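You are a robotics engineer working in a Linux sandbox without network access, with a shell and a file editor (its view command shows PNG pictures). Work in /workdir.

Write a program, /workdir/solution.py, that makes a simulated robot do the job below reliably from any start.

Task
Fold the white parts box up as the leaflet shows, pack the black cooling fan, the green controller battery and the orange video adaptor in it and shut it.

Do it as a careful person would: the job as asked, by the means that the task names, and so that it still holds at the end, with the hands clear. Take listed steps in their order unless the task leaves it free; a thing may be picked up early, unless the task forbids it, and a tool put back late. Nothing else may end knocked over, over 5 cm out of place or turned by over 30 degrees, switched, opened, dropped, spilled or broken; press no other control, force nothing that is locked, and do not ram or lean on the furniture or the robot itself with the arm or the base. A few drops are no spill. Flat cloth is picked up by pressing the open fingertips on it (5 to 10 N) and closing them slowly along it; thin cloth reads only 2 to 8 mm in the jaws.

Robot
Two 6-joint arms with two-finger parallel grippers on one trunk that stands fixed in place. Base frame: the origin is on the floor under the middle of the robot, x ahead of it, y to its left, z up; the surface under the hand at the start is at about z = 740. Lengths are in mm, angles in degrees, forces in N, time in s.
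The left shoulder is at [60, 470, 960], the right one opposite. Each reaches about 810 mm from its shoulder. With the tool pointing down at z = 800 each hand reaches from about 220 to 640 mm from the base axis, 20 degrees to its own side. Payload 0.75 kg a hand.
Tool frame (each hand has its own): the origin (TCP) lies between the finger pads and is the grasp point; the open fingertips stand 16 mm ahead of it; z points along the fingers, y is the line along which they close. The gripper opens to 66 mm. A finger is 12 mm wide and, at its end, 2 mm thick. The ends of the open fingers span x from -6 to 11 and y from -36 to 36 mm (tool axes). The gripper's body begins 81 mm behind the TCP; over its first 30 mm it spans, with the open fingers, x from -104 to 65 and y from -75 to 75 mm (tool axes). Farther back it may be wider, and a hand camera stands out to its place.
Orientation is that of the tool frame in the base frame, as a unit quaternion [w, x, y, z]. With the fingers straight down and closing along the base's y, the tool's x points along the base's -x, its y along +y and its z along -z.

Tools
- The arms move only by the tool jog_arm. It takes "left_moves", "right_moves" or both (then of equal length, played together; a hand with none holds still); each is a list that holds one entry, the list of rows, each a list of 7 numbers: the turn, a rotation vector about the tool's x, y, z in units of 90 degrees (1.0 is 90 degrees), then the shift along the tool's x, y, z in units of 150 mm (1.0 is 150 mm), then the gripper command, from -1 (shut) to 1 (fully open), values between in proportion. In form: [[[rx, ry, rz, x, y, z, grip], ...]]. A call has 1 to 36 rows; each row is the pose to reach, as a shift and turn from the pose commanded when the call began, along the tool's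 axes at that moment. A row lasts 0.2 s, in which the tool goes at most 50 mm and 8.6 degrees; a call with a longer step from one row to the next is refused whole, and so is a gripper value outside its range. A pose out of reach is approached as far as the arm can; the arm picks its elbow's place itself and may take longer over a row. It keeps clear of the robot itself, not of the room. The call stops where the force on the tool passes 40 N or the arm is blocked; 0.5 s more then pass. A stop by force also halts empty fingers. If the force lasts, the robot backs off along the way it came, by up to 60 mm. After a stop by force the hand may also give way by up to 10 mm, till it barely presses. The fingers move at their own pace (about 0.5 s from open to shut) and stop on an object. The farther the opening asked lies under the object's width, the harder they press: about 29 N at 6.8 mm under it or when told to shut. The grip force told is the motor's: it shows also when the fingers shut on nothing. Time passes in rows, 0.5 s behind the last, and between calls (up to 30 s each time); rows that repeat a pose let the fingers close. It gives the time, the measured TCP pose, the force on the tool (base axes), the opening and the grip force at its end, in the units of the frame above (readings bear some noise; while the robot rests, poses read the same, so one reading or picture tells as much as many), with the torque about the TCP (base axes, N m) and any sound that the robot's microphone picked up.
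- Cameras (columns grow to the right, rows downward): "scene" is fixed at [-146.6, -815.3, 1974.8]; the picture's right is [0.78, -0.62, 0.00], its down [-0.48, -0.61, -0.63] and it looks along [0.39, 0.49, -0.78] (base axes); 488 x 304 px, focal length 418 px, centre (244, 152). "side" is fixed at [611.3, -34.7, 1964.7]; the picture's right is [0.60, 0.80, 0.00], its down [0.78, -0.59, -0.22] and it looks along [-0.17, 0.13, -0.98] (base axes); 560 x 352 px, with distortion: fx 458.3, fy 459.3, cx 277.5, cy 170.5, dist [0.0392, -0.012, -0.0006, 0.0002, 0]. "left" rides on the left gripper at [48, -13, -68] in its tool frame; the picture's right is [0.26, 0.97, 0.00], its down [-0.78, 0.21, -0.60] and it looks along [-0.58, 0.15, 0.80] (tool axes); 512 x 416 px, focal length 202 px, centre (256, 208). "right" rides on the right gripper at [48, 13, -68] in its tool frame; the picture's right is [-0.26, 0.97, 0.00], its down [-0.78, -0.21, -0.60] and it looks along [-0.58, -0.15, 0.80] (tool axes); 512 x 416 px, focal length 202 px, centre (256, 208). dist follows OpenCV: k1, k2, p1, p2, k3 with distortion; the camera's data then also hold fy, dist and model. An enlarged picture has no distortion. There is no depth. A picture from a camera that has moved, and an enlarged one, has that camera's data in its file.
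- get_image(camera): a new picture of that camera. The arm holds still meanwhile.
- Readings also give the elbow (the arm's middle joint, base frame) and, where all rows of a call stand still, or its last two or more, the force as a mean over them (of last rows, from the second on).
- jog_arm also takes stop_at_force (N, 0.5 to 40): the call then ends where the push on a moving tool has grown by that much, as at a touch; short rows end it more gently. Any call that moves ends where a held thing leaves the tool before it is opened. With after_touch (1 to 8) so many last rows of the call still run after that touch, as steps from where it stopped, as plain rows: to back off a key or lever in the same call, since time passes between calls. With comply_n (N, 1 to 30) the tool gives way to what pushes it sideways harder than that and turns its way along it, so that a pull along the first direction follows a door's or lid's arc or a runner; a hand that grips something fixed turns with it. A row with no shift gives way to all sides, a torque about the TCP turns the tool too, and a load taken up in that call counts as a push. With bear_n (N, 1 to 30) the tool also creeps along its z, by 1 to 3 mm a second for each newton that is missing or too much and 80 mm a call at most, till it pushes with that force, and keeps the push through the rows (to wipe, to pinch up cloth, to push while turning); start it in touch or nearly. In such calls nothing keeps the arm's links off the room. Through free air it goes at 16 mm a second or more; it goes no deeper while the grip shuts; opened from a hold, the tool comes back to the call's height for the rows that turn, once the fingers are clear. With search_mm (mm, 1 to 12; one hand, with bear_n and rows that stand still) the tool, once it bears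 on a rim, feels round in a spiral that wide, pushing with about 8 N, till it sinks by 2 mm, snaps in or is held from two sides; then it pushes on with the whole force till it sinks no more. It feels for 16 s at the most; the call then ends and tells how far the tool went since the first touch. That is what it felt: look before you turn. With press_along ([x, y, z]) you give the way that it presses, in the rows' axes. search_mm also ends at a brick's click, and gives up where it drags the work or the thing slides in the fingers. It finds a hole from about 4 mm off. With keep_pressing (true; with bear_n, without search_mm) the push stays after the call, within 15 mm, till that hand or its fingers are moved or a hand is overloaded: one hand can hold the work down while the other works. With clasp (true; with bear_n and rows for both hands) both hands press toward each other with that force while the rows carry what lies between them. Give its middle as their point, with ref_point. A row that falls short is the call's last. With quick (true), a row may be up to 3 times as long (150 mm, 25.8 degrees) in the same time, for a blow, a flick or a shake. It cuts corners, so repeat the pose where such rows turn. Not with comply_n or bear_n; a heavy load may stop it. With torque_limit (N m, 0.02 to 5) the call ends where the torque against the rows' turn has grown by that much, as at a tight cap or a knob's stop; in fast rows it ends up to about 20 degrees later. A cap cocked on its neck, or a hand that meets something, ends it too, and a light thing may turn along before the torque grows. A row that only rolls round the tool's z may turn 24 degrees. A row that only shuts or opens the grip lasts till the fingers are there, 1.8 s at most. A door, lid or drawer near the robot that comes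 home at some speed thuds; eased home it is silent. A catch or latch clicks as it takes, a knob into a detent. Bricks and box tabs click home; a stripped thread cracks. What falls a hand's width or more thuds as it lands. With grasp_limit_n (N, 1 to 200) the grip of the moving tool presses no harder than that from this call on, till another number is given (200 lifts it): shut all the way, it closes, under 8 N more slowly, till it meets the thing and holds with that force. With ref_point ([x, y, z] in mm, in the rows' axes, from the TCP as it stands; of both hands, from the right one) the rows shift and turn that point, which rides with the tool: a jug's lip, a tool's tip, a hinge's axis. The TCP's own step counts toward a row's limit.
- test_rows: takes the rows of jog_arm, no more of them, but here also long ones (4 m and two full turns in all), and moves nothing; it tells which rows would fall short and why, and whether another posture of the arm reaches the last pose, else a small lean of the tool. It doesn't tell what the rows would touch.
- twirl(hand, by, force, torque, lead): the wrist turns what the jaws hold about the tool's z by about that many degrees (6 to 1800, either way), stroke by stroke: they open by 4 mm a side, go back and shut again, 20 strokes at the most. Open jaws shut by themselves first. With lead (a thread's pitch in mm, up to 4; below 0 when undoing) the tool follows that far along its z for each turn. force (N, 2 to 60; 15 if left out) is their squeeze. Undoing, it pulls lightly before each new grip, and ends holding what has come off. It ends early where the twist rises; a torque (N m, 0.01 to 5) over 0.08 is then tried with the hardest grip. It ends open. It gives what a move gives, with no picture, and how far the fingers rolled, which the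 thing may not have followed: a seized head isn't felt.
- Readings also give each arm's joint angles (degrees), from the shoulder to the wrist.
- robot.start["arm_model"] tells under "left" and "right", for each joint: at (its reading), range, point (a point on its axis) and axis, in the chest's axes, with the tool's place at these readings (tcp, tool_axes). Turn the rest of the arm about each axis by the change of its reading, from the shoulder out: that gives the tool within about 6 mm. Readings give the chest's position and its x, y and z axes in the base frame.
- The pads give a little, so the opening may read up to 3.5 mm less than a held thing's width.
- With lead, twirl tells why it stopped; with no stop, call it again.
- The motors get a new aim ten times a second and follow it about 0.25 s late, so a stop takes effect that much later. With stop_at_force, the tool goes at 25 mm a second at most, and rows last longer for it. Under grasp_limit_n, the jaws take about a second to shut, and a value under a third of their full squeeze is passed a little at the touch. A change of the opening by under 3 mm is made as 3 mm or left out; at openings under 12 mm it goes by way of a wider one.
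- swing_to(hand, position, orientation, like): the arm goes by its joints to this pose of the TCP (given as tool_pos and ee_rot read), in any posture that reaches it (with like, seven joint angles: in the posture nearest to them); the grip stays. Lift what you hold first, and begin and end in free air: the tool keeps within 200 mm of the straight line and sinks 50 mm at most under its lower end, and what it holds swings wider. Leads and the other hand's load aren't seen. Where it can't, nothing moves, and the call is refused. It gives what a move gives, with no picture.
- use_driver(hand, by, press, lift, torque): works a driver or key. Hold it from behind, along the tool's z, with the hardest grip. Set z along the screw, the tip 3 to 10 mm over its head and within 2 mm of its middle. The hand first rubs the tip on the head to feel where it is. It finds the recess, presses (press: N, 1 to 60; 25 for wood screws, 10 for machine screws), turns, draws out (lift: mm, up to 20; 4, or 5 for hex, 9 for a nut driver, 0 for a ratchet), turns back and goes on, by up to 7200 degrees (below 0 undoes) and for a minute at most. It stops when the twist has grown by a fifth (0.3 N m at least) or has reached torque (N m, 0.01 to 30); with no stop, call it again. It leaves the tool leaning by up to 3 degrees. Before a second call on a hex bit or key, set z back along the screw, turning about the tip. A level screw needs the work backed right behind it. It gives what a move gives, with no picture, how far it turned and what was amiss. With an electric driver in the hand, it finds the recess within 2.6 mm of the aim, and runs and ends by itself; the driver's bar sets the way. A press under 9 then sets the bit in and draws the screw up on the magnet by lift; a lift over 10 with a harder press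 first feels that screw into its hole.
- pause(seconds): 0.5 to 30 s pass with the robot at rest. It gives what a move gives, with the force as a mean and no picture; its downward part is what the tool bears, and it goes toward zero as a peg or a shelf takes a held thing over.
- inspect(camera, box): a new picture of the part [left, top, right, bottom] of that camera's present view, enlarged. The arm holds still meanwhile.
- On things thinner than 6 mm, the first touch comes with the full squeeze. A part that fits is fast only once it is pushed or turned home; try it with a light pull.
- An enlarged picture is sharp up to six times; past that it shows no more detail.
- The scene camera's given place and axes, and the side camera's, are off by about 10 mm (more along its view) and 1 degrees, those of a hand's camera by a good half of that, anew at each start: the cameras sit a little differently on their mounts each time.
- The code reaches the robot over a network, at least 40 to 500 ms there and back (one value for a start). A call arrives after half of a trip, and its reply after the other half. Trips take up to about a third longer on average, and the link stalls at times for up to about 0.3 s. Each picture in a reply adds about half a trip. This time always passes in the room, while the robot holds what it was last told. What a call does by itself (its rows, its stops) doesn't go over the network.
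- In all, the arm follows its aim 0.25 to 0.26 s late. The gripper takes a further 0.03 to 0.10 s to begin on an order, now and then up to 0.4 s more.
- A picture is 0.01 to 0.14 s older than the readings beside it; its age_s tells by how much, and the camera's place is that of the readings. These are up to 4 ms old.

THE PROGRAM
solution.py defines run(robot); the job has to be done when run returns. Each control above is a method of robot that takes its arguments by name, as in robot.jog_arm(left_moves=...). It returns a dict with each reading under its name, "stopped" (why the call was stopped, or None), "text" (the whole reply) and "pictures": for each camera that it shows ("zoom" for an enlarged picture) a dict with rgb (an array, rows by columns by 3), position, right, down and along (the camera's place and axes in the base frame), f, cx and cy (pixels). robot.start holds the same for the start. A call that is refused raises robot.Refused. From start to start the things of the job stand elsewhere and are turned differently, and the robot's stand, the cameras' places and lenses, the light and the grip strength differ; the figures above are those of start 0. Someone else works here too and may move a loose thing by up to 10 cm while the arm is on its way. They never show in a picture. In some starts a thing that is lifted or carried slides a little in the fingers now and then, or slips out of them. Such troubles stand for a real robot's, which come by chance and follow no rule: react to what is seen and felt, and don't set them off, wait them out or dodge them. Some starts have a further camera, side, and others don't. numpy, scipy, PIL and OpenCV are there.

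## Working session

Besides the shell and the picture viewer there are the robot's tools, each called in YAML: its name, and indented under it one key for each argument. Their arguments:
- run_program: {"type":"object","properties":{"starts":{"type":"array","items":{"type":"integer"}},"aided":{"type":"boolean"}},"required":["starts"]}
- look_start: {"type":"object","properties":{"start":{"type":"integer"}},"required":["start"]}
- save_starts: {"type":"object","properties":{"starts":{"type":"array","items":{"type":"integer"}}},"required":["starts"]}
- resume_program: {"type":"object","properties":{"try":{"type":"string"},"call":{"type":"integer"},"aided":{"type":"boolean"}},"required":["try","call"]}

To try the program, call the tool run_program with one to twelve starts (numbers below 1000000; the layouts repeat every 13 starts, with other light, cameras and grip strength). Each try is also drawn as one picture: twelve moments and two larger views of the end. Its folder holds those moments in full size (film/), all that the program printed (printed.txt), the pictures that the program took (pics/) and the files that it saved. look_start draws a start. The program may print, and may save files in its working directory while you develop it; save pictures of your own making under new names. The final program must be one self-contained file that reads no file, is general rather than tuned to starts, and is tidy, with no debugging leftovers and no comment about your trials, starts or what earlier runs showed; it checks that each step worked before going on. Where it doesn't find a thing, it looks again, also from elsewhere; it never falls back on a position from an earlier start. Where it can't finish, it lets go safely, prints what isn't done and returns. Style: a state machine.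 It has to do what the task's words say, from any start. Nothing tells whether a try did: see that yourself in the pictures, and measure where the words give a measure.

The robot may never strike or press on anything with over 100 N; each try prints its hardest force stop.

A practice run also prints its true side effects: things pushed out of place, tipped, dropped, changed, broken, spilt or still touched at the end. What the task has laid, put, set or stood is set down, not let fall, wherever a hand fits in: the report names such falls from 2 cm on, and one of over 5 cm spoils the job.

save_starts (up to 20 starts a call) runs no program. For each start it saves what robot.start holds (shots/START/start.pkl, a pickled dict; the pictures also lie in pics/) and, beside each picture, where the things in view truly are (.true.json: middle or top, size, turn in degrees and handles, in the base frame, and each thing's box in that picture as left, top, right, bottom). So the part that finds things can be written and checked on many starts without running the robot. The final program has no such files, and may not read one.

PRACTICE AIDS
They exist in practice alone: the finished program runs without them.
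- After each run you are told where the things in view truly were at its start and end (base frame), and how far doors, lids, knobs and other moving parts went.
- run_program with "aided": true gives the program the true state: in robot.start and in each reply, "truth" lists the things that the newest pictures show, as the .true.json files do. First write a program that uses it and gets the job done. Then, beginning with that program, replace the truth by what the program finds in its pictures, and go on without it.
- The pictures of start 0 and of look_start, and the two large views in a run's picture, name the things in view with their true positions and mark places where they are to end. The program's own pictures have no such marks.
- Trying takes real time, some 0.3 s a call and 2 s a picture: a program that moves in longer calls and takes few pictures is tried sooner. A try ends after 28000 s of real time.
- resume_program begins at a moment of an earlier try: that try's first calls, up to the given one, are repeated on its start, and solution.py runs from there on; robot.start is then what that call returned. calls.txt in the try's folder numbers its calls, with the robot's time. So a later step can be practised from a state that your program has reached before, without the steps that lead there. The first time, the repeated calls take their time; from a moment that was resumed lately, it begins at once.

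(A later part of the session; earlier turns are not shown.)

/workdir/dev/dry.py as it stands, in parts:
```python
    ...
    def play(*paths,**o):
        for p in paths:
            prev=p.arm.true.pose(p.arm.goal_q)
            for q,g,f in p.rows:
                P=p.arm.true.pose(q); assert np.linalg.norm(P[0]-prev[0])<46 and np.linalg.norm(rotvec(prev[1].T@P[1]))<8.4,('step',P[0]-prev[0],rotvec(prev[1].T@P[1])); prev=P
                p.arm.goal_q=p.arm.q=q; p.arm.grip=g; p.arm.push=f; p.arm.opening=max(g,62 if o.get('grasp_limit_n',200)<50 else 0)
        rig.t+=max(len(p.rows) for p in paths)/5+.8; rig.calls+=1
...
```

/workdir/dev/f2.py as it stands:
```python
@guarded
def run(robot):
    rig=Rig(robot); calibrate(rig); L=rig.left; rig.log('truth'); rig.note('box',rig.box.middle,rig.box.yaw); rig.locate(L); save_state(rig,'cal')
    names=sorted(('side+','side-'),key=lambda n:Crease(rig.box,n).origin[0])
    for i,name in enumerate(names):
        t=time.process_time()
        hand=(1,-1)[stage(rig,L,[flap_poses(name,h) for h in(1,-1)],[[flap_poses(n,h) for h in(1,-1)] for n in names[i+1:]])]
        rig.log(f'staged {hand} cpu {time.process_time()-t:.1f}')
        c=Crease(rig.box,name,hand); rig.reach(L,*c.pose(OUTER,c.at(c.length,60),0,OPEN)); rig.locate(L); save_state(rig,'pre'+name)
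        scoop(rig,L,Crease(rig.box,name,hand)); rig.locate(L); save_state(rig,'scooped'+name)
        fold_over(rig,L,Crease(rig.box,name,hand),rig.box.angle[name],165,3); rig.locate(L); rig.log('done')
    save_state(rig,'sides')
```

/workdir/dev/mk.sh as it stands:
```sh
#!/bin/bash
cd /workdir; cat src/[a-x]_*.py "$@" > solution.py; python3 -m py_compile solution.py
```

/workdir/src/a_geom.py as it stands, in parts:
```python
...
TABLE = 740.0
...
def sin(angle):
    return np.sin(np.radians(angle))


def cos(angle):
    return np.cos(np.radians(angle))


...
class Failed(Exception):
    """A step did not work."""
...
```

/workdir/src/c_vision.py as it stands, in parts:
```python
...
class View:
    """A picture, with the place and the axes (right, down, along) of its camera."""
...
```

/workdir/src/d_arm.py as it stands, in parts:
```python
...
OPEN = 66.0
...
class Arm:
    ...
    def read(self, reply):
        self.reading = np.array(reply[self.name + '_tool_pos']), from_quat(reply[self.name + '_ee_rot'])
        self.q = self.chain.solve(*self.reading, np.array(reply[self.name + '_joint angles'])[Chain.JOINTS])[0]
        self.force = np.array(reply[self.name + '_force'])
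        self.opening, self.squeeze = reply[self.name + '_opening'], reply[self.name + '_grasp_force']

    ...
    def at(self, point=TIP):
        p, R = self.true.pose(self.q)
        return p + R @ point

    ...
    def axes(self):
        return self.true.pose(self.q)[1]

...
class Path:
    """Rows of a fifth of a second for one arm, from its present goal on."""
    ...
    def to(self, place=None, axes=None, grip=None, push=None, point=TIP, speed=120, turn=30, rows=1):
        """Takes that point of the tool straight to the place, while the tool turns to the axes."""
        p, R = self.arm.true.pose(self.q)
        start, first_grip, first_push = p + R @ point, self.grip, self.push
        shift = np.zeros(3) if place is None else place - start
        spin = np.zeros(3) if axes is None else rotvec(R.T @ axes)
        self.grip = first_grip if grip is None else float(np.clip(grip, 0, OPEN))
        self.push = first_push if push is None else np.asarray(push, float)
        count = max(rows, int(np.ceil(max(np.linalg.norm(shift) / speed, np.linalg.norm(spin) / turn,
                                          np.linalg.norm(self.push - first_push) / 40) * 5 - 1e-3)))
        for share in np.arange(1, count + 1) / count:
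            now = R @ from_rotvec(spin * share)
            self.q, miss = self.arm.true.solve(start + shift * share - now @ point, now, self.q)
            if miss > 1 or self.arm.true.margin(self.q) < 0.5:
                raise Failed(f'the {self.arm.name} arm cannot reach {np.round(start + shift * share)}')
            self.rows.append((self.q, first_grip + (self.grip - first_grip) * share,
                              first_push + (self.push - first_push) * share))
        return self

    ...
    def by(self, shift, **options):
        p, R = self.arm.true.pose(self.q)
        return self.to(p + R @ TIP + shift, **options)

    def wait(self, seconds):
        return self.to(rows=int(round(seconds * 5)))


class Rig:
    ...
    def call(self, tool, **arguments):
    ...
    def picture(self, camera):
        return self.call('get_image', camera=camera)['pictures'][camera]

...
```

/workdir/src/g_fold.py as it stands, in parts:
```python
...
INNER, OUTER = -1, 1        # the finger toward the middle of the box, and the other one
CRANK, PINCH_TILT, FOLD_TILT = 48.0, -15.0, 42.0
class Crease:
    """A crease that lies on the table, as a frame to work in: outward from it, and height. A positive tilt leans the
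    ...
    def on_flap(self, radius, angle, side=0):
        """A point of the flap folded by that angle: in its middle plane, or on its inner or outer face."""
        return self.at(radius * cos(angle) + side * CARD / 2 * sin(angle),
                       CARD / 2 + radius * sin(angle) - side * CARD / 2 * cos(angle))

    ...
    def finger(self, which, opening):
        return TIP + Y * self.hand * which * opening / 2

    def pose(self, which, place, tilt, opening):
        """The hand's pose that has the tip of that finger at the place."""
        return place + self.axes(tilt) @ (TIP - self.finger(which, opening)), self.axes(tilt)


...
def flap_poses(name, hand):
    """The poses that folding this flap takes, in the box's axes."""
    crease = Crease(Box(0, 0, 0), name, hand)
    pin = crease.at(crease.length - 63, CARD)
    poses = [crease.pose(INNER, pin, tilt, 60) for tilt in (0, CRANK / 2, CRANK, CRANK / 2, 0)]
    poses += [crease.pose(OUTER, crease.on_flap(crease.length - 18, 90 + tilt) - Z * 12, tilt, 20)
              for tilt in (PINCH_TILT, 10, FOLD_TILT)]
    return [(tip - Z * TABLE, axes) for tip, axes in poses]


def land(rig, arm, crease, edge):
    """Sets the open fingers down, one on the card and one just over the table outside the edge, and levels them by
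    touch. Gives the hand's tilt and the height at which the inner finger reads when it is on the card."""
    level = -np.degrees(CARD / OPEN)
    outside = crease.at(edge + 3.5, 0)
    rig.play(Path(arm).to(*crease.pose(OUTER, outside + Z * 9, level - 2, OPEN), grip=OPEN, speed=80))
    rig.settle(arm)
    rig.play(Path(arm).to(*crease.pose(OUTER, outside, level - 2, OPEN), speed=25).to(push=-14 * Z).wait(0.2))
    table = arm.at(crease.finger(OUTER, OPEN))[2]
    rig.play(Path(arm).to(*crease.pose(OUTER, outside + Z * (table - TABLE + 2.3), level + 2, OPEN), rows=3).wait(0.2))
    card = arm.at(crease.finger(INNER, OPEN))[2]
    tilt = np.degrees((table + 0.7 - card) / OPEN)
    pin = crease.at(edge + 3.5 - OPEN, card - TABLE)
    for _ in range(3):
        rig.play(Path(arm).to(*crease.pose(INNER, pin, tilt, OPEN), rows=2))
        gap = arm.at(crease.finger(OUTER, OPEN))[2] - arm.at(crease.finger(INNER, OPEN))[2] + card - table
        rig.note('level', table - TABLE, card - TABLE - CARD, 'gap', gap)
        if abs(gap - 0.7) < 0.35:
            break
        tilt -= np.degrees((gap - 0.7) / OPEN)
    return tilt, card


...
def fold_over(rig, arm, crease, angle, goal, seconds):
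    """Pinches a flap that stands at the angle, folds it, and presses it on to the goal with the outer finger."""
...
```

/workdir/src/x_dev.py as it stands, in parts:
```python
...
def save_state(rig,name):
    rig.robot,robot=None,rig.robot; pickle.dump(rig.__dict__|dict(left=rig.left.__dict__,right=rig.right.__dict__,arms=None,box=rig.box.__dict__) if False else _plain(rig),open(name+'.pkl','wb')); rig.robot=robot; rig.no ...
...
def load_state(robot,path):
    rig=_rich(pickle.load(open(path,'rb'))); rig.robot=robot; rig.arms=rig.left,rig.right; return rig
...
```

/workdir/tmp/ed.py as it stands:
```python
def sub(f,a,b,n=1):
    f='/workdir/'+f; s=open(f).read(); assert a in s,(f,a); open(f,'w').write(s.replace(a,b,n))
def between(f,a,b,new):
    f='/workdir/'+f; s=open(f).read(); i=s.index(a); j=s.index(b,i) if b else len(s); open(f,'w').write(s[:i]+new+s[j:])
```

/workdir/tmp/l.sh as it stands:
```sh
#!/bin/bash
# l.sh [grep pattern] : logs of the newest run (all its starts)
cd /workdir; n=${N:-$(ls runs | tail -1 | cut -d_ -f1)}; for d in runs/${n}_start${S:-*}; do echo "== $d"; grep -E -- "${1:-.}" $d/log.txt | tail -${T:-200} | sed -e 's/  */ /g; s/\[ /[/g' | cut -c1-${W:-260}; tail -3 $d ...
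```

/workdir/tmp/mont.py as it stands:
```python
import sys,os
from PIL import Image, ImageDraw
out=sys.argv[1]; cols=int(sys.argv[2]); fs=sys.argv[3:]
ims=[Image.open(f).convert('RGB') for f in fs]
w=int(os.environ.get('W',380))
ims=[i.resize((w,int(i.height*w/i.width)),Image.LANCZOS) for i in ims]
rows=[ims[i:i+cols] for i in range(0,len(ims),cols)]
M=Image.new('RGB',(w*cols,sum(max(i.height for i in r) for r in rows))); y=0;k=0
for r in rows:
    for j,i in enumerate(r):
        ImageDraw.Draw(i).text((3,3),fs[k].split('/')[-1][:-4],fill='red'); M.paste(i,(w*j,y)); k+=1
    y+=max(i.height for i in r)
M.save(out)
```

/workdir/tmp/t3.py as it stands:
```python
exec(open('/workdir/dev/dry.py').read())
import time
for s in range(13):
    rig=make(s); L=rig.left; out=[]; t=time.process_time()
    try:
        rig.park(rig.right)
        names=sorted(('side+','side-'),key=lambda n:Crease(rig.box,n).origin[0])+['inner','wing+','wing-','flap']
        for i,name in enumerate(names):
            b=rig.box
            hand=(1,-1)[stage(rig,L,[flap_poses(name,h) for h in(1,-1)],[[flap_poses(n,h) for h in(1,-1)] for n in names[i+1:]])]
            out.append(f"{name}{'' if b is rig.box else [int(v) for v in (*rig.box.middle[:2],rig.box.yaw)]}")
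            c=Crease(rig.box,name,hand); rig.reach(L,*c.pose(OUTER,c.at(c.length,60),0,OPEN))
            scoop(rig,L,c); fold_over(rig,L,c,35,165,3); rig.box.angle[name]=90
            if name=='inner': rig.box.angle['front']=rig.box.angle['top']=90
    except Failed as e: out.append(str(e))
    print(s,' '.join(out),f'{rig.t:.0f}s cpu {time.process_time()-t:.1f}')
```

```bash
cd /workdir; python3 - <<'E'
exec(open('/workdir/tmp/ed.py').read())
g='src/g_fold.py'
between(g,"    poses = [crease.pose(INNER, pin, tilt, 60)","    return [(tip - Z","""    poses = [crease.pose(INNER, pin, tilt, OPEN) for tilt in (-5, CRANK / 2, CRANK, CRANK / 2)]
    poses += [crease.pose(OUTER, crease.at(crease.length + 16, 40), PINCH_TILT, 50)]
    poses += [(crease.on_flap(crease.length - 18, 90 + tilt), crease.axes(tilt)) for tilt in (PINCH_TILT, 10, FOLD_TILT)]
""")
sub('src/d_arm.py',"raise Failed(f'the {self.arm.name} arm cannot reach {np.round(start + shift * share)}')","raise Failed(f'the {self.arm.name} arm cannot reach {np.round(start + shift * share)} {self.q} {miss}')")
E
dev/mk.sh dev/f2.py; python3 tmp/t3.py
```

```text
0 side- side+ inner[405, 239, 2] wing+[450, 149, 26] wing- flap 243s cpu 2.0
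1 side-[385, 235, 8] side+ inner wing+[445, 130, 24] wing- flap 246s cpu 2.3
2 side+[389, 195, 177] side- inner wing+[374, 360, 185] wing- flap 262s cpu 2.8
3 side-[383, 171, -13] side+[353, 186, -5] inner wing+[443, 111, 19] wing- flap 257s cpu 2.2
4 side+ side-[334, 271, 198] inner wing+ wing-[304, 301, 182] flap 262s cpu 1.3
5 side-[395, 124, -9] side+[350, 169, -9] inner wing+[425, 79, 15] wing- flap 257s cpu 1.6
6 side- side+[423, 292, 14] inner wing+[468, 172, 30] wing- flap 250s cpu 1.4
7 side- side+[352, 187, -4] inner wing+[442, 112, 20] wing- flap 249s cpu 1.5
8 side-[385, 141, -12] side+[340, 156, -12] inner wing+[415, 66, 12] wing- flap 257s cpu 1.6
9 side+[485, 222, 166] side-[335, 267, 198] inner wing+ wing-[320, 312, 182] flap 272s cpu 1.5
10 side-[419, 277, 15] side+ inner wing+[464, 172, 31] wing- flap 246s cpu 1.2
11 side+[439, 259, 160] side-[334, 274, 200] inner wing+ wing-[319, 319, 184] flap 273s cpu 1.4
12 side+[437, 259, 157] side-[332, 274, 197] inner wing+ wing-[302, 304, 181] flap 266s cpu 1.4
```

run_program:
  starts: [1,2]
  aided: true

```text
start 1: the program ran to its end; ended at 286 s after 119 calls; force stops 0; side effects: none; picture: runs/027_start1/film.png
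truly, at the start (base frame, mm): white parts box middle [445.0, 85.0, 741.0], turned 8.0 degrees; black cooling fan middle [330.0, -191.0, 748.0], turned -58.0 degrees; white parts box inside top [445.0, 86.0, 743.0], turned 8.0 degrees; green controller battery middle [455.0, -177.0, 748.0], turned 96.0 degrees; orange video adaptor middle [597.0, -122.0, 748.0], turned -104.0 degrees; white parts box left side middle [337.0, 69.0, 741.0], turned to 0.0 degrees (shut 90.0, open 0.0); white parts box left back ear middle [323.0, 167.0, 741.0], turned to 0.0 degrees (shut 90.0, open 0.0); white parts box left front ear middle [351.0, -32.0, 741.0], turned to -0.0 degrees (shut 90.0, open 0.0); white parts box back wall middle [431.0, 183.0, 741.0], turned to -0.0 degrees (shut 90.0, open 0.0); white parts box front wall middle [459.0, -14.0, 741.0], turned to -0.0 degrees (shut 90.0, open 0.0); white parts box wall top middle [463.0, -39.0, 741.0], turned to -0.0 degrees (shut 90.0, open 0.0); white parts box left lid wing middle [319.0, 265.0, 741.0], turned to 0.0 degrees (shut 90.0, open 0.0); white parts box inner wall middle [466.0, -65.0, 741.0], turned to 0.0 degrees (shut 90.0, open 0.0); white parts box lid middle [418.0, 276.0, 741.0], turned to 0.0 degrees (shut 90.0, open 0.0); white parts box right side middle [553.0, 100.0, 741.0], turned to 0.0 degrees (shut 90.0, open 0.0); white parts box right back ear middle [539.0, 198.0, 741.0], turned to 0.0 degrees (shut 90.0, open 0.0)
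truly, at the end (base frame, mm): white parts box middle [367.0, 151.0, 741.0], turned 7.0 degrees; black cooling fan middle [330.0, -191.0, 748.0], turned -58.0 degrees; white parts box inside top [366.0, 153.0, 743.0], turned 7.0 degrees; green controller battery middle [455.0, -177.0, 748.0], turned 96.0 degrees; orange video adaptor middle [597.0, -122.0, 748.0], turned -104.0 degrees; white parts box right side middle [475.0, 164.0, 745.0], turned to 8.2 degrees (shut 90.0, open 0.0); white parts box right front ear middle [486.0, 63.0, 745.0], turned to -0.0 degrees (shut 90.0, open 0.0); white parts box right back ear middle [463.0, 262.0, 745.0], turned to 0.3 degrees (shut 90.0, open 0.0); white parts box front wall middle [378.0, 53.0, 742.0], turned to 0.1 degrees (shut 90.0, open 0.0); white parts box back wall middle [355.0, 250.0, 741.0], turned to -0.0 degrees (shut 90.0, open 0.0); white parts box wall top middle [381.0, 27.0, 742.0], turned to 0.0 degrees (shut 90.0, open 0.0); white parts box inner wall middle [384.0, 2.0, 742.0], turned to -0.0 degrees (shut 90.0, open 0.0); white parts box right lid wing middle [442.0, 358.0, 742.0], turned to 0.0 degrees (shut 90.0, open 0.0); white parts box left side middle [258.0, 139.0, 742.0], turned to 0.2 degrees (shut 90.0, open 0.0); white parts box lid middle [344.0, 343.0, 741.0], turned to 0.0 degrees (shut 90.0, open 0.0); white parts box left front ear middle [270.0, 38.0, 742.0], turned to 0.1 degrees (shut 90.0, open 0.0)
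truly, parts that move: white parts box left side turns from 90 (shut) to 0 (open) degrees: 0 at the start, 0 to 0.2 on the way, 0.2 at the end; white parts box left back ear turns from 90 (shut) to 0 (open) degrees: 0 at the start, 0 to 0.3 on the way, 0.2 at the end; white parts box left front ear turns from 90 (shut) to 0 (open) degrees: -0 at the start, -0 to 0.1 on the way, 0.1 at the end; white parts box back wall turns from 90 (shut) to 0 (open) degrees: -0 at the start, -0 to 0.1 on the way, -0 at the end; white parts box front wall turns from 90 (shut) to 0 (open) degrees: -0 at the start, -0 to 0.1 on the way, 0.1 at the end; white parts box wall top turns from 90 (shut) to 0 (open) degrees: -0 at the start, -0 to -0 on the way, 0 at the end; white parts box left lid wing turns from 90 (shut) to 0 (open) degrees: 0 at the start, 0 to 0.1 on the way, 0.1 at the end; white parts box inner wall turns from 90 (shut) to 0 (open) degrees: 0 at the start, 0 to 0 on the way, -0 at the end

start 2: the program ran to its end; ended at 169 s after 78 calls; force stops 0; side effects: none; picture: runs/027_start2/film.png
truly, at the start (base frame, mm): white parts box middle [539.0, 210.0, 741.0], turned 177.0 degrees; black cooling fan middle [321.0, 30.0, 748.0], turned 1.0 degrees; white parts box inside top [539.0, 208.0, 743.0], turned 177.0 degrees; green controller battery middle [417.0, -127.0, 748.0], turned 180.0 degrees; orange video adaptor middle [530.0, -217.0, 748.0], turned 173.0 degrees; white parts box right back ear middle [425.0, 116.0, 741.0], turned to 0.0 degrees (shut 90.0, open 0.0); white parts box right side middle [430.0, 215.0, 741.0], turned to 0.0 degrees (shut 90.0, open 0.0); white parts box right lid wing middle [431.0, 18.0,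 741.0], turned to 0.0 degrees (shut 90.0, open 0.0); white parts box right front ear middle [435.0, 316.0, 741.0], turned to -0.0 degrees (shut 90.0, open 0.0); green test plug middle [415.0, -338.0, 745.0], turned 90.0 degrees; white parts box back wall middle [534.0, 110.0, 741.0], turned to -0.0 degrees (shut 90.0, open 0.0); white parts box lid flap middle [526.0, -73.0, 741.0], turned to 0.0 degrees (shut 90.0, open 0.0); red test plug middle [445.0, -362.0, 745.0], turned 90.0 degrees; white parts box lid middle [530.0, 16.0, 741.0], turned to 0.0 degrees (shut 90.0, open 0.0); yellow test plug middle [475.0, -354.0, 745.0], turned 90.0 degrees; white test plug middle [505.0, -346.0, 745.0], turned 90.0 degrees
truly, at the end (base frame, mm): white parts box middle [400.0, 203.0, 741.0], turned 179.0 degrees; black cooling fan middle [254.0, 27.0, 748.0], turned -1.0 degrees; white parts box inside top [400.0, 201.0, 743.0], turned 179.0 degrees; green controller battery middle [417.0, -127.0, 748.0], turned 180.0 degrees; orange video adaptor middle [530.0, -217.0, 748.0], turned 173.0 degrees; white parts box right side middle [291.0, 204.0, 742.0], turned to 0.1 degrees (shut 90.0, open 0.0); white parts box right front ear middle [292.0, 306.0, 742.0], turned to 0.0 degrees (shut 90.0, open 0.0); white parts box right back ear middle [290.0, 105.0, 742.0], turned to 0.3 degrees (shut 90.0, open 0.0); white parts box front wall middle [401.0, 302.0, 742.0], turned to 0.0 degrees (shut 90.0, open 0.0); white parts box back wall middle [399.0, 103.0, 742.0], turned to 0.0 degrees (shut 90.0, open 0.0); white parts box wall top middle [402.0, 328.0, 742.0], turned to 0.0 degrees (shut 90.0, open 0.0); white parts box inner wall middle [402.0, 353.0, 742.0], turned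 to -0.0 degrees (shut 90.0, open 0.0); white parts box right lid wing middle [299.0, 8.0, 742.0], turned to 0.0 degrees (shut 90.0, open 0.0); white parts box left side middle [509.0, 201.0, 742.0], turned to 0.3 degrees (shut 90.0, open 0.0); white parts box lid middle [398.0, 9.0, 742.0], turned to -0.0 degrees (shut 90.0, open 0.0); white parts box left front ear middle [511.0, 303.0, 742.0], turned to -0.0 degrees (shut 90.0, open 0.0)
truly, parts that move: white parts box right back ear turns from 90 (shut) to 0 (open) degrees: 0 at the start, 0 to 0.3 on the way, 0.3 at the end; white parts box right side turns from 90 (shut) to 0 (open) degrees: 0 at the start, 0 to 0.5 on the way, 0.1 at the end; white parts box right lid wing turns from 90 (shut) to 0 (open) degrees: 0 at the start, 0 to 0 on the way, 0 at the end; white parts box right front ear turns from 90 (shut) to 0 (open) degrees: -0 at the start, -0 to -0 on the way, 0 at the end; white parts box back wall turns from 90 (shut) to 0 (open) degrees: -0 at the start, -0 to 0.1 on the way, 0 at the end; white parts box lid flap turns from 90 (shut) to 0 (open) degrees: 0 at the start, 0 to 0 on the way, 0 at the end; white parts box lid turns from 90 (shut) to 0 (open) degrees: 0 at the start, -0.1 to 0 on the way, -0 at the end; white parts box inner wall turns from 90 (shut) to 0 (open) degrees: 0 at the start, 0 to 0 on the way, -0 at the end
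FAILED the left arm cannot reach [291. 205. 748.] [ 57.   22.  128.5 -34.6  26.1 174.6] 0.0055132800852675246
```

```bash
cd /workdir; tmp/l.sh
```

```text
== runs/027_start1
166s misfit [1.2 0.8 1. 1.2 1.1 0.6 1.5 1.5 1.9 0.9 0.6 0.5 0.8 1.4 1.2 3.4 1.3 1.5 1.5 1.6] [0.3 0.2 -0.2 0.4 -0.9 -1.2 -0. -1.9 -0.1 -0. -0.1 -0. 1.3 0.2 1.7 -0.3 0.2 0. ] [0.9 0.7 -0.3 -4.5 0.6 3. -0.6 1.8 0.1 -0.2 -0.5 0. 1.3 0.3 1.8 0.2 0.2 0. ]
166s #59 truth: [445, 85, 741] 8 
166s box [447.2 79.9 740. ] 7.7
166s saved cal after call 61
178s #66 staged -1 cpu 0.3: [400, 136, 741] 8 
181s saved preside- after call 69
190s level -1.2 -1.1 gap 0.8
196s #77 closed: [400, 135, 741] 8 | l e[-0.3 0.5 -0. ] F[-5 5 21] w60.5 g7.7
202s #78 cranked: [390, 136, 741] 7 | l e[-4.7 3.2 -12. ] F[-6 4 4] w0.0 g8.7
205s #79 scooped: [390, 136, 741] 7 | l e[0.1 -2.4 2.5] F[10 -7 -7] w7.9 g0.1
205s saved scoopedside- after call 81
213s #83 pinched: [390, 136, 741] 7 | l e[1.1 -1.5 1.3] F[0 0 -7] w0.0 g22.8
216s #84 folded: [390, 136, 741] 7 | l e[0.6 -2. 2.3] F[-9 8 4] w0.0 g23.0
219s #85 turned back: [390, 136, 741] 7 | l e[0. -2.5 2.5] F[8 -9 -5] w39.8 g0.1
221s #86 pressed: [390, 136, 741] 7 | l e[0. -1.6 2.5] F[-6 7 3] w39.8 g0.0
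227s #88 released: [390, 136, 741] 7 | l e[0.2 -1.7 1.1] F[7 -8 -2] w39.8 g0.2
227s #90 done: [390, 136, 741] 7 
236s #95 staged 1 cpu 0.2: [379, 146, 741] 7 
240s saved preside+ after call 98
248s level -1.1 -1.5 gap 0.7
255s #106 closed: [379, 146, 741] 7 | l e[-0.3 1. -0.1] F[6 -4 26] w62.6 g8.5
261s #107 cranked: [382, 151, 741] 8 side+=8 | l e[-7.8 9.3 -17.2] F[2 -2 2] w0.0 g14.7
264s #108 scooped: [382, 151, 741] 8 | l e[-1.7 0.7 0.2] F[6 -8 -7] w7.9 g0.0
264s saved scoopedside+ after call 110
271s #112 pinched: [367, 151, 741] 7 | l e[1.1 -0.7 0.2] F[17 -11 -5] w0.0 g23.0
275s #113 folded: [367, 151, 741] 7 | l e[0.8 -0.3 0.7] F[1 -2 4] w0.0 g22.9
277s #114 turned back: [367, 151, 741] 7 | l e[1.6 0.8 1.2] F[-7 7 2] w40.0 g0.1
279s #115 pressed: [367, 151, 741] 7 | l e[1.1 1.5 0.4] F[2 -2 3] w40.0 g0.1
286s #117 released: [367, 151, 741] 7 | l e[1.7 1.2 -0.2] F[-10 7 1] w40.0 g0.0
286s #119 done: [367, 151, 741] 7 
286s saved sides after call 119
== runs/027_start2
120s misfit [0.8 1.2 11.5 0.9 1.3 0.6 0.8 0.9 1.4 1. 0.5 0.6 0.6 0.8 0.4 0.9 0.4 0.3 0.4 0.6] [-0.6 -0.8 0.2 1.2 -1.2 1.1 0. 0.7 -0.5 -0.2 0.7 0. 1.5 -0.1 0.6 -0.3 0.1 -0. ] [0. -0. -0.1 0.5 -1.7 0.4 -0.2 0.4 -0.8 0.2 0.2 0. 1.3 0.3 0.8 0.4 0.1 0. ]
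120s #55 truth: [539, 210, 741] 177 
120s box [542.1 211.6 740. ] 177.5
120s saved cal after call 57
134s #62 staged 1 cpu 0.3: [412, 199, 742] 178 
142s saved preside+ after call 65
150s level 0.2 -0.5 gap 0.6
156s #73 closed: [412, 198, 741] 178 | l e[0.1 -0.8 0.3] F[-7 6 19] w60.4 g4.8
162s #74 cranked: [400, 203, 741] 179 | l e[-4.6 2.4 -9.8] F[-3 3 2] w0.0 g0.1
165s #75 scooped: [400, 203, 741] 179 | l e[0.4 -2. 2.3] F[10 -7 -6] w8.0 g0.1
165s saved scoopedside+ after call 77
FAILED the left arm cannot reach [291. 205. 748.] [ 57.   22.  128.5 -34.6  26.1 174.6] 0.0055132800852675246
```

```bash
cd /workdir; cat >> src/x_dev.py <<'E'
def zoom(rig,arm,point,r=28):
    v=View(rig.robot.start['pictures'].get(arm.name) or rig.picture(arm.name),*arm.mount) if False else None
    s=(point-arm.mount[0])@arm.mount[1]; c=s[:2]/s[2]*202+(256,208)
    rig.call('inspect',camera=arm.name,box=[int(c[0]-r),int(c[1]-r),int(c[0]+r),int(c[1]+r)])
E
cat > dev/f3.py <<'E'
@guarded
def run(robot):
    rig=load_state(robot,'/workdir/runs/027_start1/preside-.pkl'); arm=L=rig.left
    crease=Crease(rig.box,'side-',-1)
    def st(tag):
        w=arm.opening; f=lambda k:np.round([(arm.at(crease.finger(k,w))-crease.origin)@crease.out,arm.at(crease.finger(k,w))[2]-TABLE],1)
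        zoom(rig,arm,crease.finger(OUTER,w)); rig.log(f'{tag} A{f(INNER)} B{f(OUTER)}',arm)
    tilt,card=land(rig,arm,crease,crease.length); st('landed')
    rig.play(Path(arm).by(-crease.out * 1.5, push=-25 * Z)); st('pushed')
    rig.play(Path(arm).to(grip=0), grasp_limit_n=8); st('closed')
    span=arm.opening
    pin = arm.at(crease.finger(INNER, span)) * (1, 1, 0) + Z * card
    inside = span - crease.length
    for angle in (0,1,2,4,8):
        opening = inside * cos(angle) + np.sqrt(crease.length ** 2 - (inside * sin(angle)) ** 2)
        rig.play(Path(arm).to(*crease.pose(INNER, pin + Z * 3.2 * (angle / 45) ** 2.6, tilt + angle, opening), turn=15)); st(f'crank {angle}')
E
dev/mk.sh dev/f3.py
```

```text
(no output)
```

resume_program:
  try: "027_start1"
  call: 69
  aided: true

```text
start 1: the program ran to its end; ended at 205 s after 22 calls; force stops 0; side effects: parts box is still touched; parts box left side is still touched; picture: runs/028_start1/film.png
truly, at the start (base frame, mm): white parts box middle [445.0, 85.0, 741.0], turned 8.0 degrees; black cooling fan middle [330.0, -191.0, 748.0], turned -58.0 degrees; white parts box inside top [445.0, 86.0, 743.0], turned 8.0 degrees; green controller battery middle [455.0, -177.0, 748.0], turned 96.0 degrees; orange video adaptor middle [597.0, -122.0, 748.0], turned -104.0 degrees; white parts box left side middle [337.0, 69.0, 741.0], turned to 0.0 degrees (shut 90.0, open 0.0); white parts box left back ear middle [323.0, 167.0, 741.0], turned to 0.0 degrees (shut 90.0, open 0.0); white parts box left front ear middle [351.0, -32.0, 741.0], turned to -0.0 degrees (shut 90.0, open 0.0); white parts box back wall middle [431.0, 183.0, 741.0], turned to -0.0 degrees (shut 90.0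, open 0.0); white parts box front wall middle [459.0, -14.0, 741.0], turned to -0.0 degrees (shut 90.0, open 0.0); white parts box wall top middle [463.0, -39.0, 741.0], turned to -0.0 degrees (shut 90.0, open 0.0); white parts box left lid wing middle [319.0, 265.0, 741.0], turned to 0.0 degrees (shut 90.0, open 0.0); white parts box inner wall middle [466.0, -65.0, 741.0], turned to 0.0 degrees (shut 90.0, open 0.0); white parts box lid middle [418.0, 276.0, 741.0], turned to 0.0 degrees (shut 90.0, open 0.0); white parts box right side middle [553.0, 100.0, 741.0], turned to 0.0 degrees (shut 90.0, open 0.0); white parts box right back ear middle [539.0, 198.0, 741.0], turned to 0.0 degrees (shut 90.0, open 0.0)
truly, at the end (base frame, mm): white parts box middle [400.0, 135.0, 741.0], turned 9.0 degrees; black cooling fan middle [330.0, -191.0, 748.0], turned -58.0 degrees; white parts box inside top [400.0, 137.0, 743.0], turned 9.0 degrees; green controller battery middle [455.0, -177.0, 748.0], turned 96.0 degrees; orange video adaptor middle [597.0, -122.0, 748.0], turned -104.0 degrees; white parts box left side middle [293.0, 119.0, 746.0], turned to 11.2 degrees (shut 90.0, open 0.0); white parts box left back ear middle [278.0, 217.0, 746.0], turned to 0.3 degrees (shut 90.0, open 0.0); white parts box left front ear middle [308.0, 18.0, 746.0], turned to 0.0 degrees (shut 90.0, open 0.0); white parts box front wall middle [415.0, 37.0, 742.0], turned to 0.0 degrees (shut 90.0, open 0.0); white parts box back wall middle [386.0, 233.0, 741.0], turned to 0.1 degrees (shut 90.0, open 0.0); white parts box wall top middle [419.0, 11.0, 742.0], turned to 0.0 degrees (shut 90.0, open 0.0); white parts box inner wall middle [423.0, -14.0, 742.0], turned to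 -0.0 degrees (shut 90.0, open 0.0); white parts box left lid wing middle [273.0, 314.0, 742.0], turned to 0.1 degrees (shut 90.0, open 0.0); white parts box right side middle [508.0, 151.0, 742.0], turned to 0.2 degrees (shut 90.0, open 0.0); white parts box lid middle [372.0, 326.0, 742.0], turned to -0.0 degrees (shut 90.0, open 0.0); white parts box right back ear middle [493.0, 249.0, 742.0], turned to 0.3 degrees (shut 90.0, open 0.0)
truly, parts that move: white parts box left side turns from 90 (shut) to 0 (open) degrees: 0 at the start, 0 to 11.2 on the way, 11.2 at the end; white parts box left back ear turns from 90 (shut) to 0 (open) degrees: 0 at the start, 0 to 0.3 on the way, 0.3 at the end; white parts box left front ear turns from 90 (shut) to 0 (open) degrees: -0 at the start, -0 to -0 on the way, 0 at the end; white parts box back wall turns from 90 (shut) to 0 (open) degrees: -0 at the start, -0 to 0.1 on the way, 0.1 at the end; white parts box front wall turns from 90 (shut) to 0 (open) degrees: -0 at the start, -0 to -0 on the way, 0 at the end; white parts box wall top turns from 90 (shut) to 0 (open) degrees: -0 at the start, -0 to -0 on the way, 0 at the end; white parts box left lid wing turns from 90 (shut) to 0 (open) degrees: 0 at the start, 0 to 0.1 on the way, 0.1 at the end; white parts box inner wall turns from 90 (shut) to 0 (open) degrees: 0 at the start, 0 to 0 on the way, -0 at the end
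```

```bash
cd /workdir; tmp/l.sh; d=$(ls -d runs/* | tail -1); W=340 python3 tmp/mont.py tmp/m.png 4 $(ls $d/pics/*zoom*.png)
```

```text
== runs/028_start1
190s level -1.2 -1.0 gap 1.2
191s level -1.2 -1.0 gap 0.6
191s #77 landed A[-16. 1.9] B[49.8 -0.5]: [400, 135, 741] 8 | l e[-2.2 1.8 0.2] F[2 -4 10] w65.9 g0.1
192s #79 pushed A[-16.1 1.8] B[49.2 -0.6]: [400, 135, 741] 8 | l e[-3.3 1.7 0.1] F[-9 11 24] w65.3 g0.1
198s #81 closed A[-16.2 1.6] B[43.7 -0.6]: [400, 135, 741] 8 | l e[-0.5 1.7 0. ] F[-6 8 24] w59.9 g7.1
199s #83 crank 0 A[-16.1 1.6] B[43.8 -0.9]: [400, 135, 741] 8 | l e[-0.1 0.3 -0.2] F[6 -11 22] w59.9 g7.6
200s #85 crank 1 A[-16.1 1.6] B[43.8 0.3]: [400, 135, 741] 8 side-=2 | l e[-0.1 0.1 -0.1] F[-8 8 24] w59.9 g7.5
202s #87 crank 2 A[-16.2 1.8] B[43.7 1.5]: [400, 135, 741] 8 | l e[-0. 0.2 0. ] F[-6 9 21] w59.9 g7.3
203s #89 crank 4 A[-16.1 1.9] B[43.7 3.6]: [400, 135, 741] 8 side-=6 | l e[-0.1 -0.2 0.1] F[-8 11 25] w59.8 g6.7
204s #91 crank 8 A[-16. 1.8] B[43.3 7.8]: [400, 135, 741] 9 side-=11 | l e[-0.1 -0.3 0. ] F[-8 10 24] w59.6 g6.2
```

View /workdir/tmp/m.png

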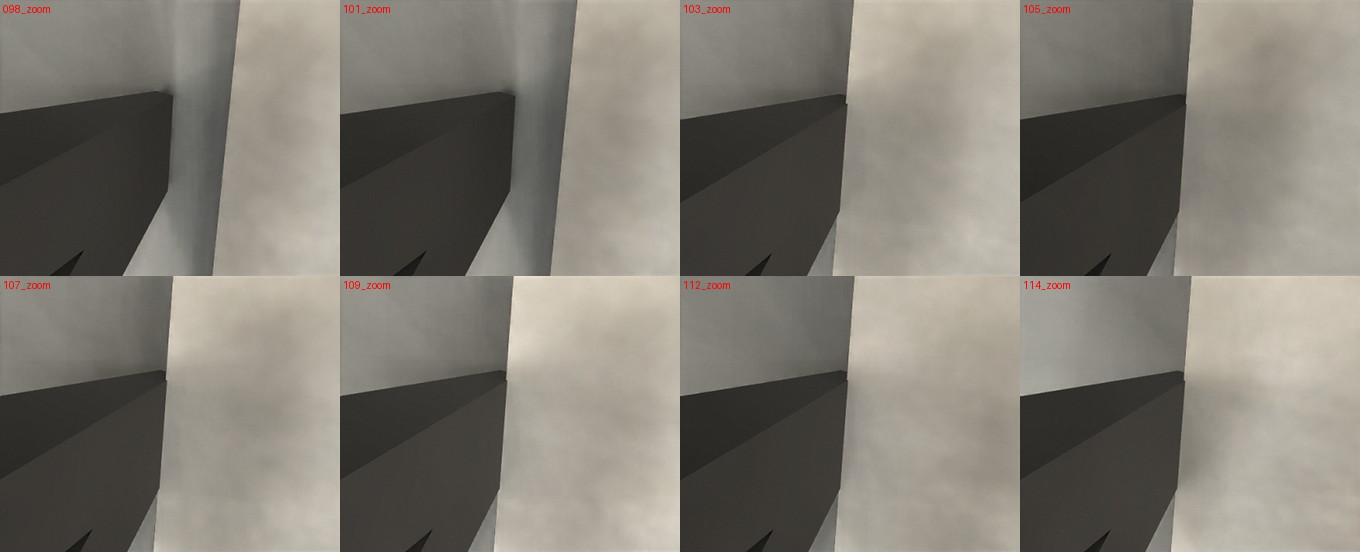

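```bash
cd /workdir; cat > dev/f3.py <<'E'
@guarded
def run(robot):
    rig=load_state(robot,'/workdir/runs/027_start1/preside-.pkl'); arm=L=rig.left
    crease=Crease(rig.box,'side-',-1)
    def st(tag):
        w=arm.opening; f=lambda k:np.round([(arm.at(crease.finger(k,w))-crease.origin)@crease.out,arm.at(crease.finger(k,w))[2]-TABLE],1)
        rig.log(f'{tag} A{f(INNER)} B{f(OUTER)}',arm)
    tilt,card=land(rig,arm,crease,crease.length); st('landed')
    rig.play(Path(arm).by(-crease.out * 1.5, push=-14 * Z)); st('pushed')
    rig.play(Path(arm).to(grip=0), grasp_limit_n=10); st('closed')
    rig.play(Path(arm).to(push=-25 * Z)); st('pushed')
    span=arm.opening
    pin = arm.at(crease.finger(INNER, span)) * (1, 1, 0) + Z * card
    inside = span - crease.length
    for angle in (0,3,9,15,21,27,33,39,45,48,48,48):
        opening = inside * cos(angle) + np.sqrt(crease.length ** 2 - (inside * sin(angle)) ** 2)
        rig.play(Path(arm).to(*crease.pose(INNER, pin + Z * 3.2 * (angle / 45) ** 2.6, tilt + angle, opening), turn=15)); st(f'crank {angle} {opening:.1f}')
    held = arm.opening
    rig.play(Path(arm).to(push=-4 * Z).to(grip=held + 9).wait(0.6).by(Z * 35, push=np.zeros(3)), grasp_limit_n=200)
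    rig.log('scooped', arm); rig.locate(L); save_state(rig,'s')
    fold_over(rig,L,Crease(rig.box,'side-',-1),rig.box.angle['side-'],165,3); rig.locate(L); rig.log('done')
E
dev/mk.sh dev/f3.py
```

```text
(no output)
```

resume_program:
  try: "027_start1"
  call: 69
  aided: true

```text
start 1: the program ran to its end; ended at 219 s after 26 calls; force stops 0; side effects: none; picture: runs/029_start1/film.png
truly, at the start (base frame, mm): white parts box middle [445.0, 85.0, 741.0], turned 8.0 degrees; black cooling fan middle [330.0, -191.0, 748.0], turned -58.0 degrees; white parts box inside top [445.0, 86.0, 743.0], turned 8.0 degrees; green controller battery middle [455.0, -177.0, 748.0], turned 96.0 degrees; orange video adaptor middle [597.0, -122.0, 748.0], turned -104.0 degrees; white parts box left side middle [337.0, 69.0, 741.0], turned to 0.0 degrees (shut 90.0, open 0.0); white parts box left back ear middle [323.0, 167.0, 741.0], turned to 0.0 degrees (shut 90.0, open 0.0); white parts box left front ear middle [351.0, -32.0, 741.0], turned to -0.0 degrees (shut 90.0, open 0.0); white parts box back wall middle [431.0, 183.0, 741.0], turned to -0.0 degrees (shut 90.0, open 0.0); white parts box front wall middle [459.0, -14.0, 741.0], turned to -0.0 degrees (shut 90.0, open 0.0); white parts box wall top middle [463.0, -39.0, 741.0], turned to -0.0 degrees (shut 90.0, open 0.0); white parts box left lid wing middle [319.0, 265.0, 741.0], turned to 0.0 degrees (shut 90.0, open 0.0); white parts box inner wall middle [466.0, -65.0, 741.0], turned to 0.0 degrees (shut 90.0, open 0.0); white parts box lid middle [418.0, 276.0, 741.0], turned to 0.0 degrees (shut 90.0, open 0.0); white parts box right side middle [553.0, 100.0, 741.0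], turned to 0.0 degrees (shut 90.0, open 0.0); white parts box right back ear middle [539.0, 198.0, 741.0], turned to 0.0 degrees (shut 90.0, open 0.0)
truly, at the end (base frame, mm): white parts box middle [378.0, 135.0, 741.0], turned 7.0 degrees; black cooling fan middle [330.0, -191.0, 748.0], turned -58.0 degrees; white parts box inside top [378.0, 136.0, 743.0], turned 7.0 degrees; green controller battery middle [455.0, -177.0, 748.0], turned 96.0 degrees; orange video adaptor middle [597.0, -122.0, 748.0], turned -104.0 degrees; white parts box left side middle [270.0, 122.0, 742.0], turned to 0.1 degrees (shut 90.0, open 0.0); white parts box left front ear middle [282.0, 21.0, 742.0], turned to 0.1 degrees (shut 90.0, open 0.0); white parts box left back ear middle [258.0, 220.0, 742.0], turned to 0.2 degrees (shut 90.0, open 0.0); white parts box front wall middle [390.0, 36.0, 742.0], turned to 0.0 degrees (shut 90.0, open 0.0); white parts box back wall middle [366.0, 233.0, 741.0], turned to 0.0 degrees (shut 90.0, open 0.0); white parts box wall top middle [393.0, 11.0, 742.0], turned to 0.0 degrees (shut 90.0, open 0.0); white parts box inner wall middle [396.0, -15.0, 742.0], turned to -0.0 degrees (shut 90.0, open 0.0); white parts box left lid wing middle [256.0, 318.0, 742.0], turned to 0.1 degrees (shut 90.0, open 0.0); white parts box right side middle [487.0, 148.0, 742.0], turned to 0.2 degrees (shut 90.0, open 0.0); white parts box lid middle [355.0, 327.0, 741.0], turned to -0.0 degrees (shut 90.0, open 0.0); white parts box right front ear middle [499.0, 47.0, 742.0], turned to -0.0 degrees (shut 90.0, open 0.0)
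truly, parts that move: white parts box left side turns from 90 (shut) to 0 (open) degrees: 0 at the start, 0 to 12.2 on the way, 0.1 at the end; white parts box left back ear turns from 90 (shut) to 0 (open) degrees: 0 at the start, 0 to 0.3 on the way, 0.2 at the end; white parts box left front ear turns from 90 (shut) to 0 (open) degrees: -0 at the start, -0 to 0.1 on the way, 0.1 at the end; white parts box back wall turns from 90 (shut) to 0 (open) degrees: -0 at the start, -0 to 0.1 on the way, 0 at the end; white parts box front wall turns from 90 (shut) to 0 (open) degrees: -0 at the start, -0 to 0.1 on the way, 0 at the end; white parts box wall top turns from 90 (shut) to 0 (open) degrees: -0 at the start, -0 to -0 on the way, 0 at the end; white parts box left lid wing turns from 90 (shut) to 0 (open) degrees: 0 at the start, 0 to 0.1 on the way, 0.1 at the end; white parts box inner wall turns from 90 (shut) to 0 (open) degrees: 0 at the start, 0 to 0 on the way, -0 at the end
FAILED a pose was out of reach
```

```bash
cd /workdir; tmp/l.sh
```

```text
== runs/029_start1
190s level -1.2 -1.0 gap 1.0
190s #75 landed A[-15.6 1.8] B[50.3 -0.1]: [400, 136, 741] 8 | l e[-2.5 1. 0.2] F[3 -5 9] w65.9 g0.0
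190s #76 pushed A[-15.6 1.8] B[50.1 -0.1]: [400, 136, 741] 8 | l e[-3.9 0.7 0.2] F[-6 8 10] w65.7 g0.1
196s #77 closed A[-13.3 1.7] B[44.7 0. ]: [400, 135, 741] 8 | l e[-2.3 0.6 0.2] F[-2 0 11] w58.0 g8.4
197s #78 pushed A[-13.4 1.7] B[44.5 -0.1]: [400, 135, 741] 8 | l e[-2.2 0.6 0.1] F[-7 8 20] w58.0 g8.2
198s #79 crank 0 58.0 A[-13.4 1.8] B[44.6 -0.3]: [400, 135, 741] 8 | l e[-0.1 0.5 -0. ] F[7 -11 19] w58.0 g8.3
199s #80 crank 3 58.0 A[-13.6 1.9] B[44.2 2.8]: [400, 135, 741] 8 side-=4 | l e[0.2 0.3 -0. ] F[-6 8 21] w57.8 g8.2
201s #81 crank 9 57.8 A[-12.9 1.8] B[43.8 9.2]: [400, 135, 741] 8 side-=12 | l e[-0.2 0.2 0.1] F[-3 4 20] w57.2 g8.5
203s #82 crank 15 57.4 A[-8.7 2. ] B[28.4 10.9]: [395, 135, 741] 8 | l e[4.5 1.3 -2. ] F[2 0 12] w38.2 g0.1
204s #83 crank 21 56.8 A[0.7 2.4] B[20.4 9.4]: [387, 135, 741] 8 | l e[2.5 2.9 -5.6] F[-1 4 11] w20.9 g0.1
205s #84 crank 27 56.1 A[16.7 3. ] B[16.7 3. ]: [378, 135, 741] 7 | l e[-5.5 5.6 -11.5] F[-7 7 3] w0.0 g0.1
206s #85 crank 33 55.2 A[15.4 6.9] B[15.4 6.9]: [378, 135, 741] 7 | l e[-6. 4.9 -10.6] F[-8 7 3] w0.0 g0.0
207s #86 crank 39 54.2 A[12.6 9.2] B[12.6 9.2]: [378, 135, 741] 7 | l e[-5.2 5.1 -11.1] F[-8 7 4] w0.0 g0.1
208s #87 crank 45 53.0 A[10.8 12. ] B[10.8 12. ]: [378, 135, 741] 7 | l e[-5.5 4.3 -11.1] F[-10 7 4] w0.0 g0.1
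209s #88 crank 48 52.4 A[9.1 13.7] B[9.1 13.7]: [378, 135, 741] 7 | l e[-4.9 4.2 -10.7] F[-9 8 3] w0.0 g0.1
210s #89 crank 48 52.4 A[9. 13.8] B[9. 13.8]: [378, 135, 741] 7 | l e[-4.8 4. -10.6] F[-9 7 3] w0.0 g0.0
211s #90 crank 48 52.4 A[8.9 13.8] B[8.9 13.8]: [378, 135, 741] 7 | l e[-4.7 3.9 -10.6] F[-9 7 3] w0.0 g0.1
214s #91 scooped: [378, 135, 741] 7 | l e[-0.3 -1.6 2.6] F[11 -8 -6] w7.9 g0.1
214s saved s after call 93
 !! left hand out of reach, approached as far as the arm can: row 14 (row 14: the arm would meet the robot's body; short by 12.0 mm and 0.0 degrees)
FAILED a pose was out of reach
```

```bash
cd /workdir; python3 - <<'E'
exec(open('/workdir/tmp/ed.py').read())
g='src/g_fold.py'
sub(g,"table + 0.7 - card","table + 0.25 - card"); sub(g,"abs(gap - 0.7) < 0.35","abs(gap - 0.25) < 0.25"); sub(g,"(gap - 0.7) / OPEN","(gap - 0.25) / OPEN")
sub('dev/f3.py',"push=-14 * Z)); st('pushed')","push=-22 * Z-6*crease.out)); st('pushed')")
sub('dev/f3.py',"grasp_limit_n=10","grasp_limit_n=14")
sub('dev/f3.py',"    rig.play(Path(arm).to(push=-25 * Z)); st('pushed')\n","")
sub('dev/f3.py',"pin + Z * 3.2 * (angle / 45) ** 2.6, tilt + angle, opening), turn=15)","pin -crease.out*(2+angle*.4)+ Z * 3.2 * (angle / 45) ** 2.6, tilt + angle, opening), turn=15,push=-22*Z-9*crease.out)")
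sub('dev/f3.py',"(0,3,9,15,21,27,33,39,45,48,48,48)","(0,3,9,15,21,27,33,39,45,48,48)")
E
dev/mk.sh dev/f3.py
```

```text
(no output)
```

resume_program:
  try: "027_start1"
  call: 69
  aided: true

```text
start 1: the program ran to its end; ended at 236 s after 32 calls; force stops 0; side effects: none; picture: runs/030_start1/film.png
truly, at the start (base frame, mm): white parts box middle [445.0, 85.0, 741.0], turned 8.0 degrees; black cooling fan middle [330.0, -191.0, 748.0], turned -58.0 degrees; white parts box inside top [445.0, 86.0, 743.0], turned 8.0 degrees; green controller battery middle [455.0, -177.0, 748.0], turned 96.0 degrees; orange video adaptor middle [597.0, -122.0, 748.0], turned -104.0 degrees; white parts box left side middle [337.0, 69.0, 741.0], turned to 0.0 degrees (shut 90.0, open 0.0); white parts box left back ear middle [323.0, 167.0, 741.0], turned to 0.0 degrees (shut 90.0, open 0.0); white parts box left front ear middle [351.0, -32.0, 741.0], turned to -0.0 degrees (shut 90.0, open 0.0); white parts box back wall middle [431.0, 183.0, 741.0], turned to -0.0 degrees (shut 90.0, open 0.0); white parts box front wall middle [459.0, -14.0, 741.0], turned to -0.0 degrees (shut 90.0, open 0.0); white parts box wall top middle [463.0, -39.0, 741.0], turned to -0.0 degrees (shut 90.0, open 0.0); white parts box left lid wing middle [319.0, 265.0, 741.0], turned to 0.0 degrees (shut 90.0, open 0.0); white parts box inner wall middle [466.0, -65.0, 741.0], turned to 0.0 degrees (shut 90.0, open 0.0); white parts box lid middle [418.0, 276.0, 741.0], turned to 0.0 degrees (shut 90.0, open 0.0); white parts box right side middle [553.0, 100.0, 741.0], turned to 0.0 degrees (shut 90.0, open 0.0); white parts box right back ear middle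 [539.0, 198.0, 741.0], turned to 0.0 degrees (shut 90.0, open 0.0)
truly, at the end (base frame, mm): white parts box middle [423.0, 156.0, 742.0], turned 9.0 degrees; black cooling fan middle [330.0, -191.0, 748.0], turned -58.0 degrees; white parts box inside top [423.0, 158.0, 743.0], turned 9.0 degrees; green controller battery middle [455.0, -177.0, 748.0], turned 96.0 degrees; orange video adaptor middle [597.0, -122.0, 748.0], turned -104.0 degrees; white parts box left side middle [316.0, 138.0, 742.0], turned to 1.5 degrees (shut 90.0, open 0.0); white parts box left front ear middle [332.0, 38.0, 742.0], turned to 0.2 degrees (shut 90.0, open 0.0); white parts box left back ear middle [300.0, 236.0, 742.0], turned to 0.3 degrees (shut 90.0, open 0.0); white parts box front wall middle [439.0, 58.0, 742.0], turned to 0.1 degrees (shut 90.0, open 0.0); white parts box back wall middle [408.0, 254.0, 741.0], turned to -0.0 degrees (shut 90.0, open 0.0); white parts box wall top middle [443.0, 32.0, 742.0], turned to -0.0 degrees (shut 90.0, open 0.0); white parts box inner wall middle [448.0, 7.0, 742.0], turned to -0.0 degrees (shut 90.0, open 0.0); white parts box right side middle [531.0, 173.0, 742.0], turned to 0.3 degrees (shut 90.0, open 0.0); white parts box left lid wing middle [294.0, 334.0, 742.0], turned to 0.1 degrees (shut 90.0, open 0.0); white parts box right front ear middle [547.0, 73.0, 742.0], turned to 0.4 degrees (shut 90.0, open 0.0); white parts box lid middle [393.0, 347.0, 741.0], turned to 0.0 degrees (shut 90.0, open 0.0)
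truly, parts that move: white parts box left side turns from 90 (shut) to 0 (open) degrees: 0 at the start, 0 to 13.2 on the way, 1.5 at the end; white parts box left back ear turns from 90 (shut) to 0 (open) degrees: 0 at the start, 0 to 0.3 on the way, 0.3 at the end; white parts box left front ear turns from 90 (shut) to 0 (open) degrees: -0 at the start, -0 to 0.3 on the way, 0.2 at the end; white parts box back wall turns from 90 (shut) to 0 (open) degrees: -0 at the start, -0 to 0.1 on the way, -0 at the end; white parts box front wall turns from 90 (shut) to 0 (open) degrees: -0 at the start, -0 to 0.3 on the way, 0.1 at the end; white parts box wall top turns from 90 (shut) to 0 (open) degrees: -0 at the start, -0 to -0 on the way, -0 at the end; white parts box left lid wing turns from 90 (shut) to 0 (open) degrees: 0 at the start, 0 to 0.1 on the way, 0.1 at the end; white parts box inner wall turns from 90 (shut) to 0 (open) degrees: 0 at the start, 0 to 0 on the way, -0 at the end
```

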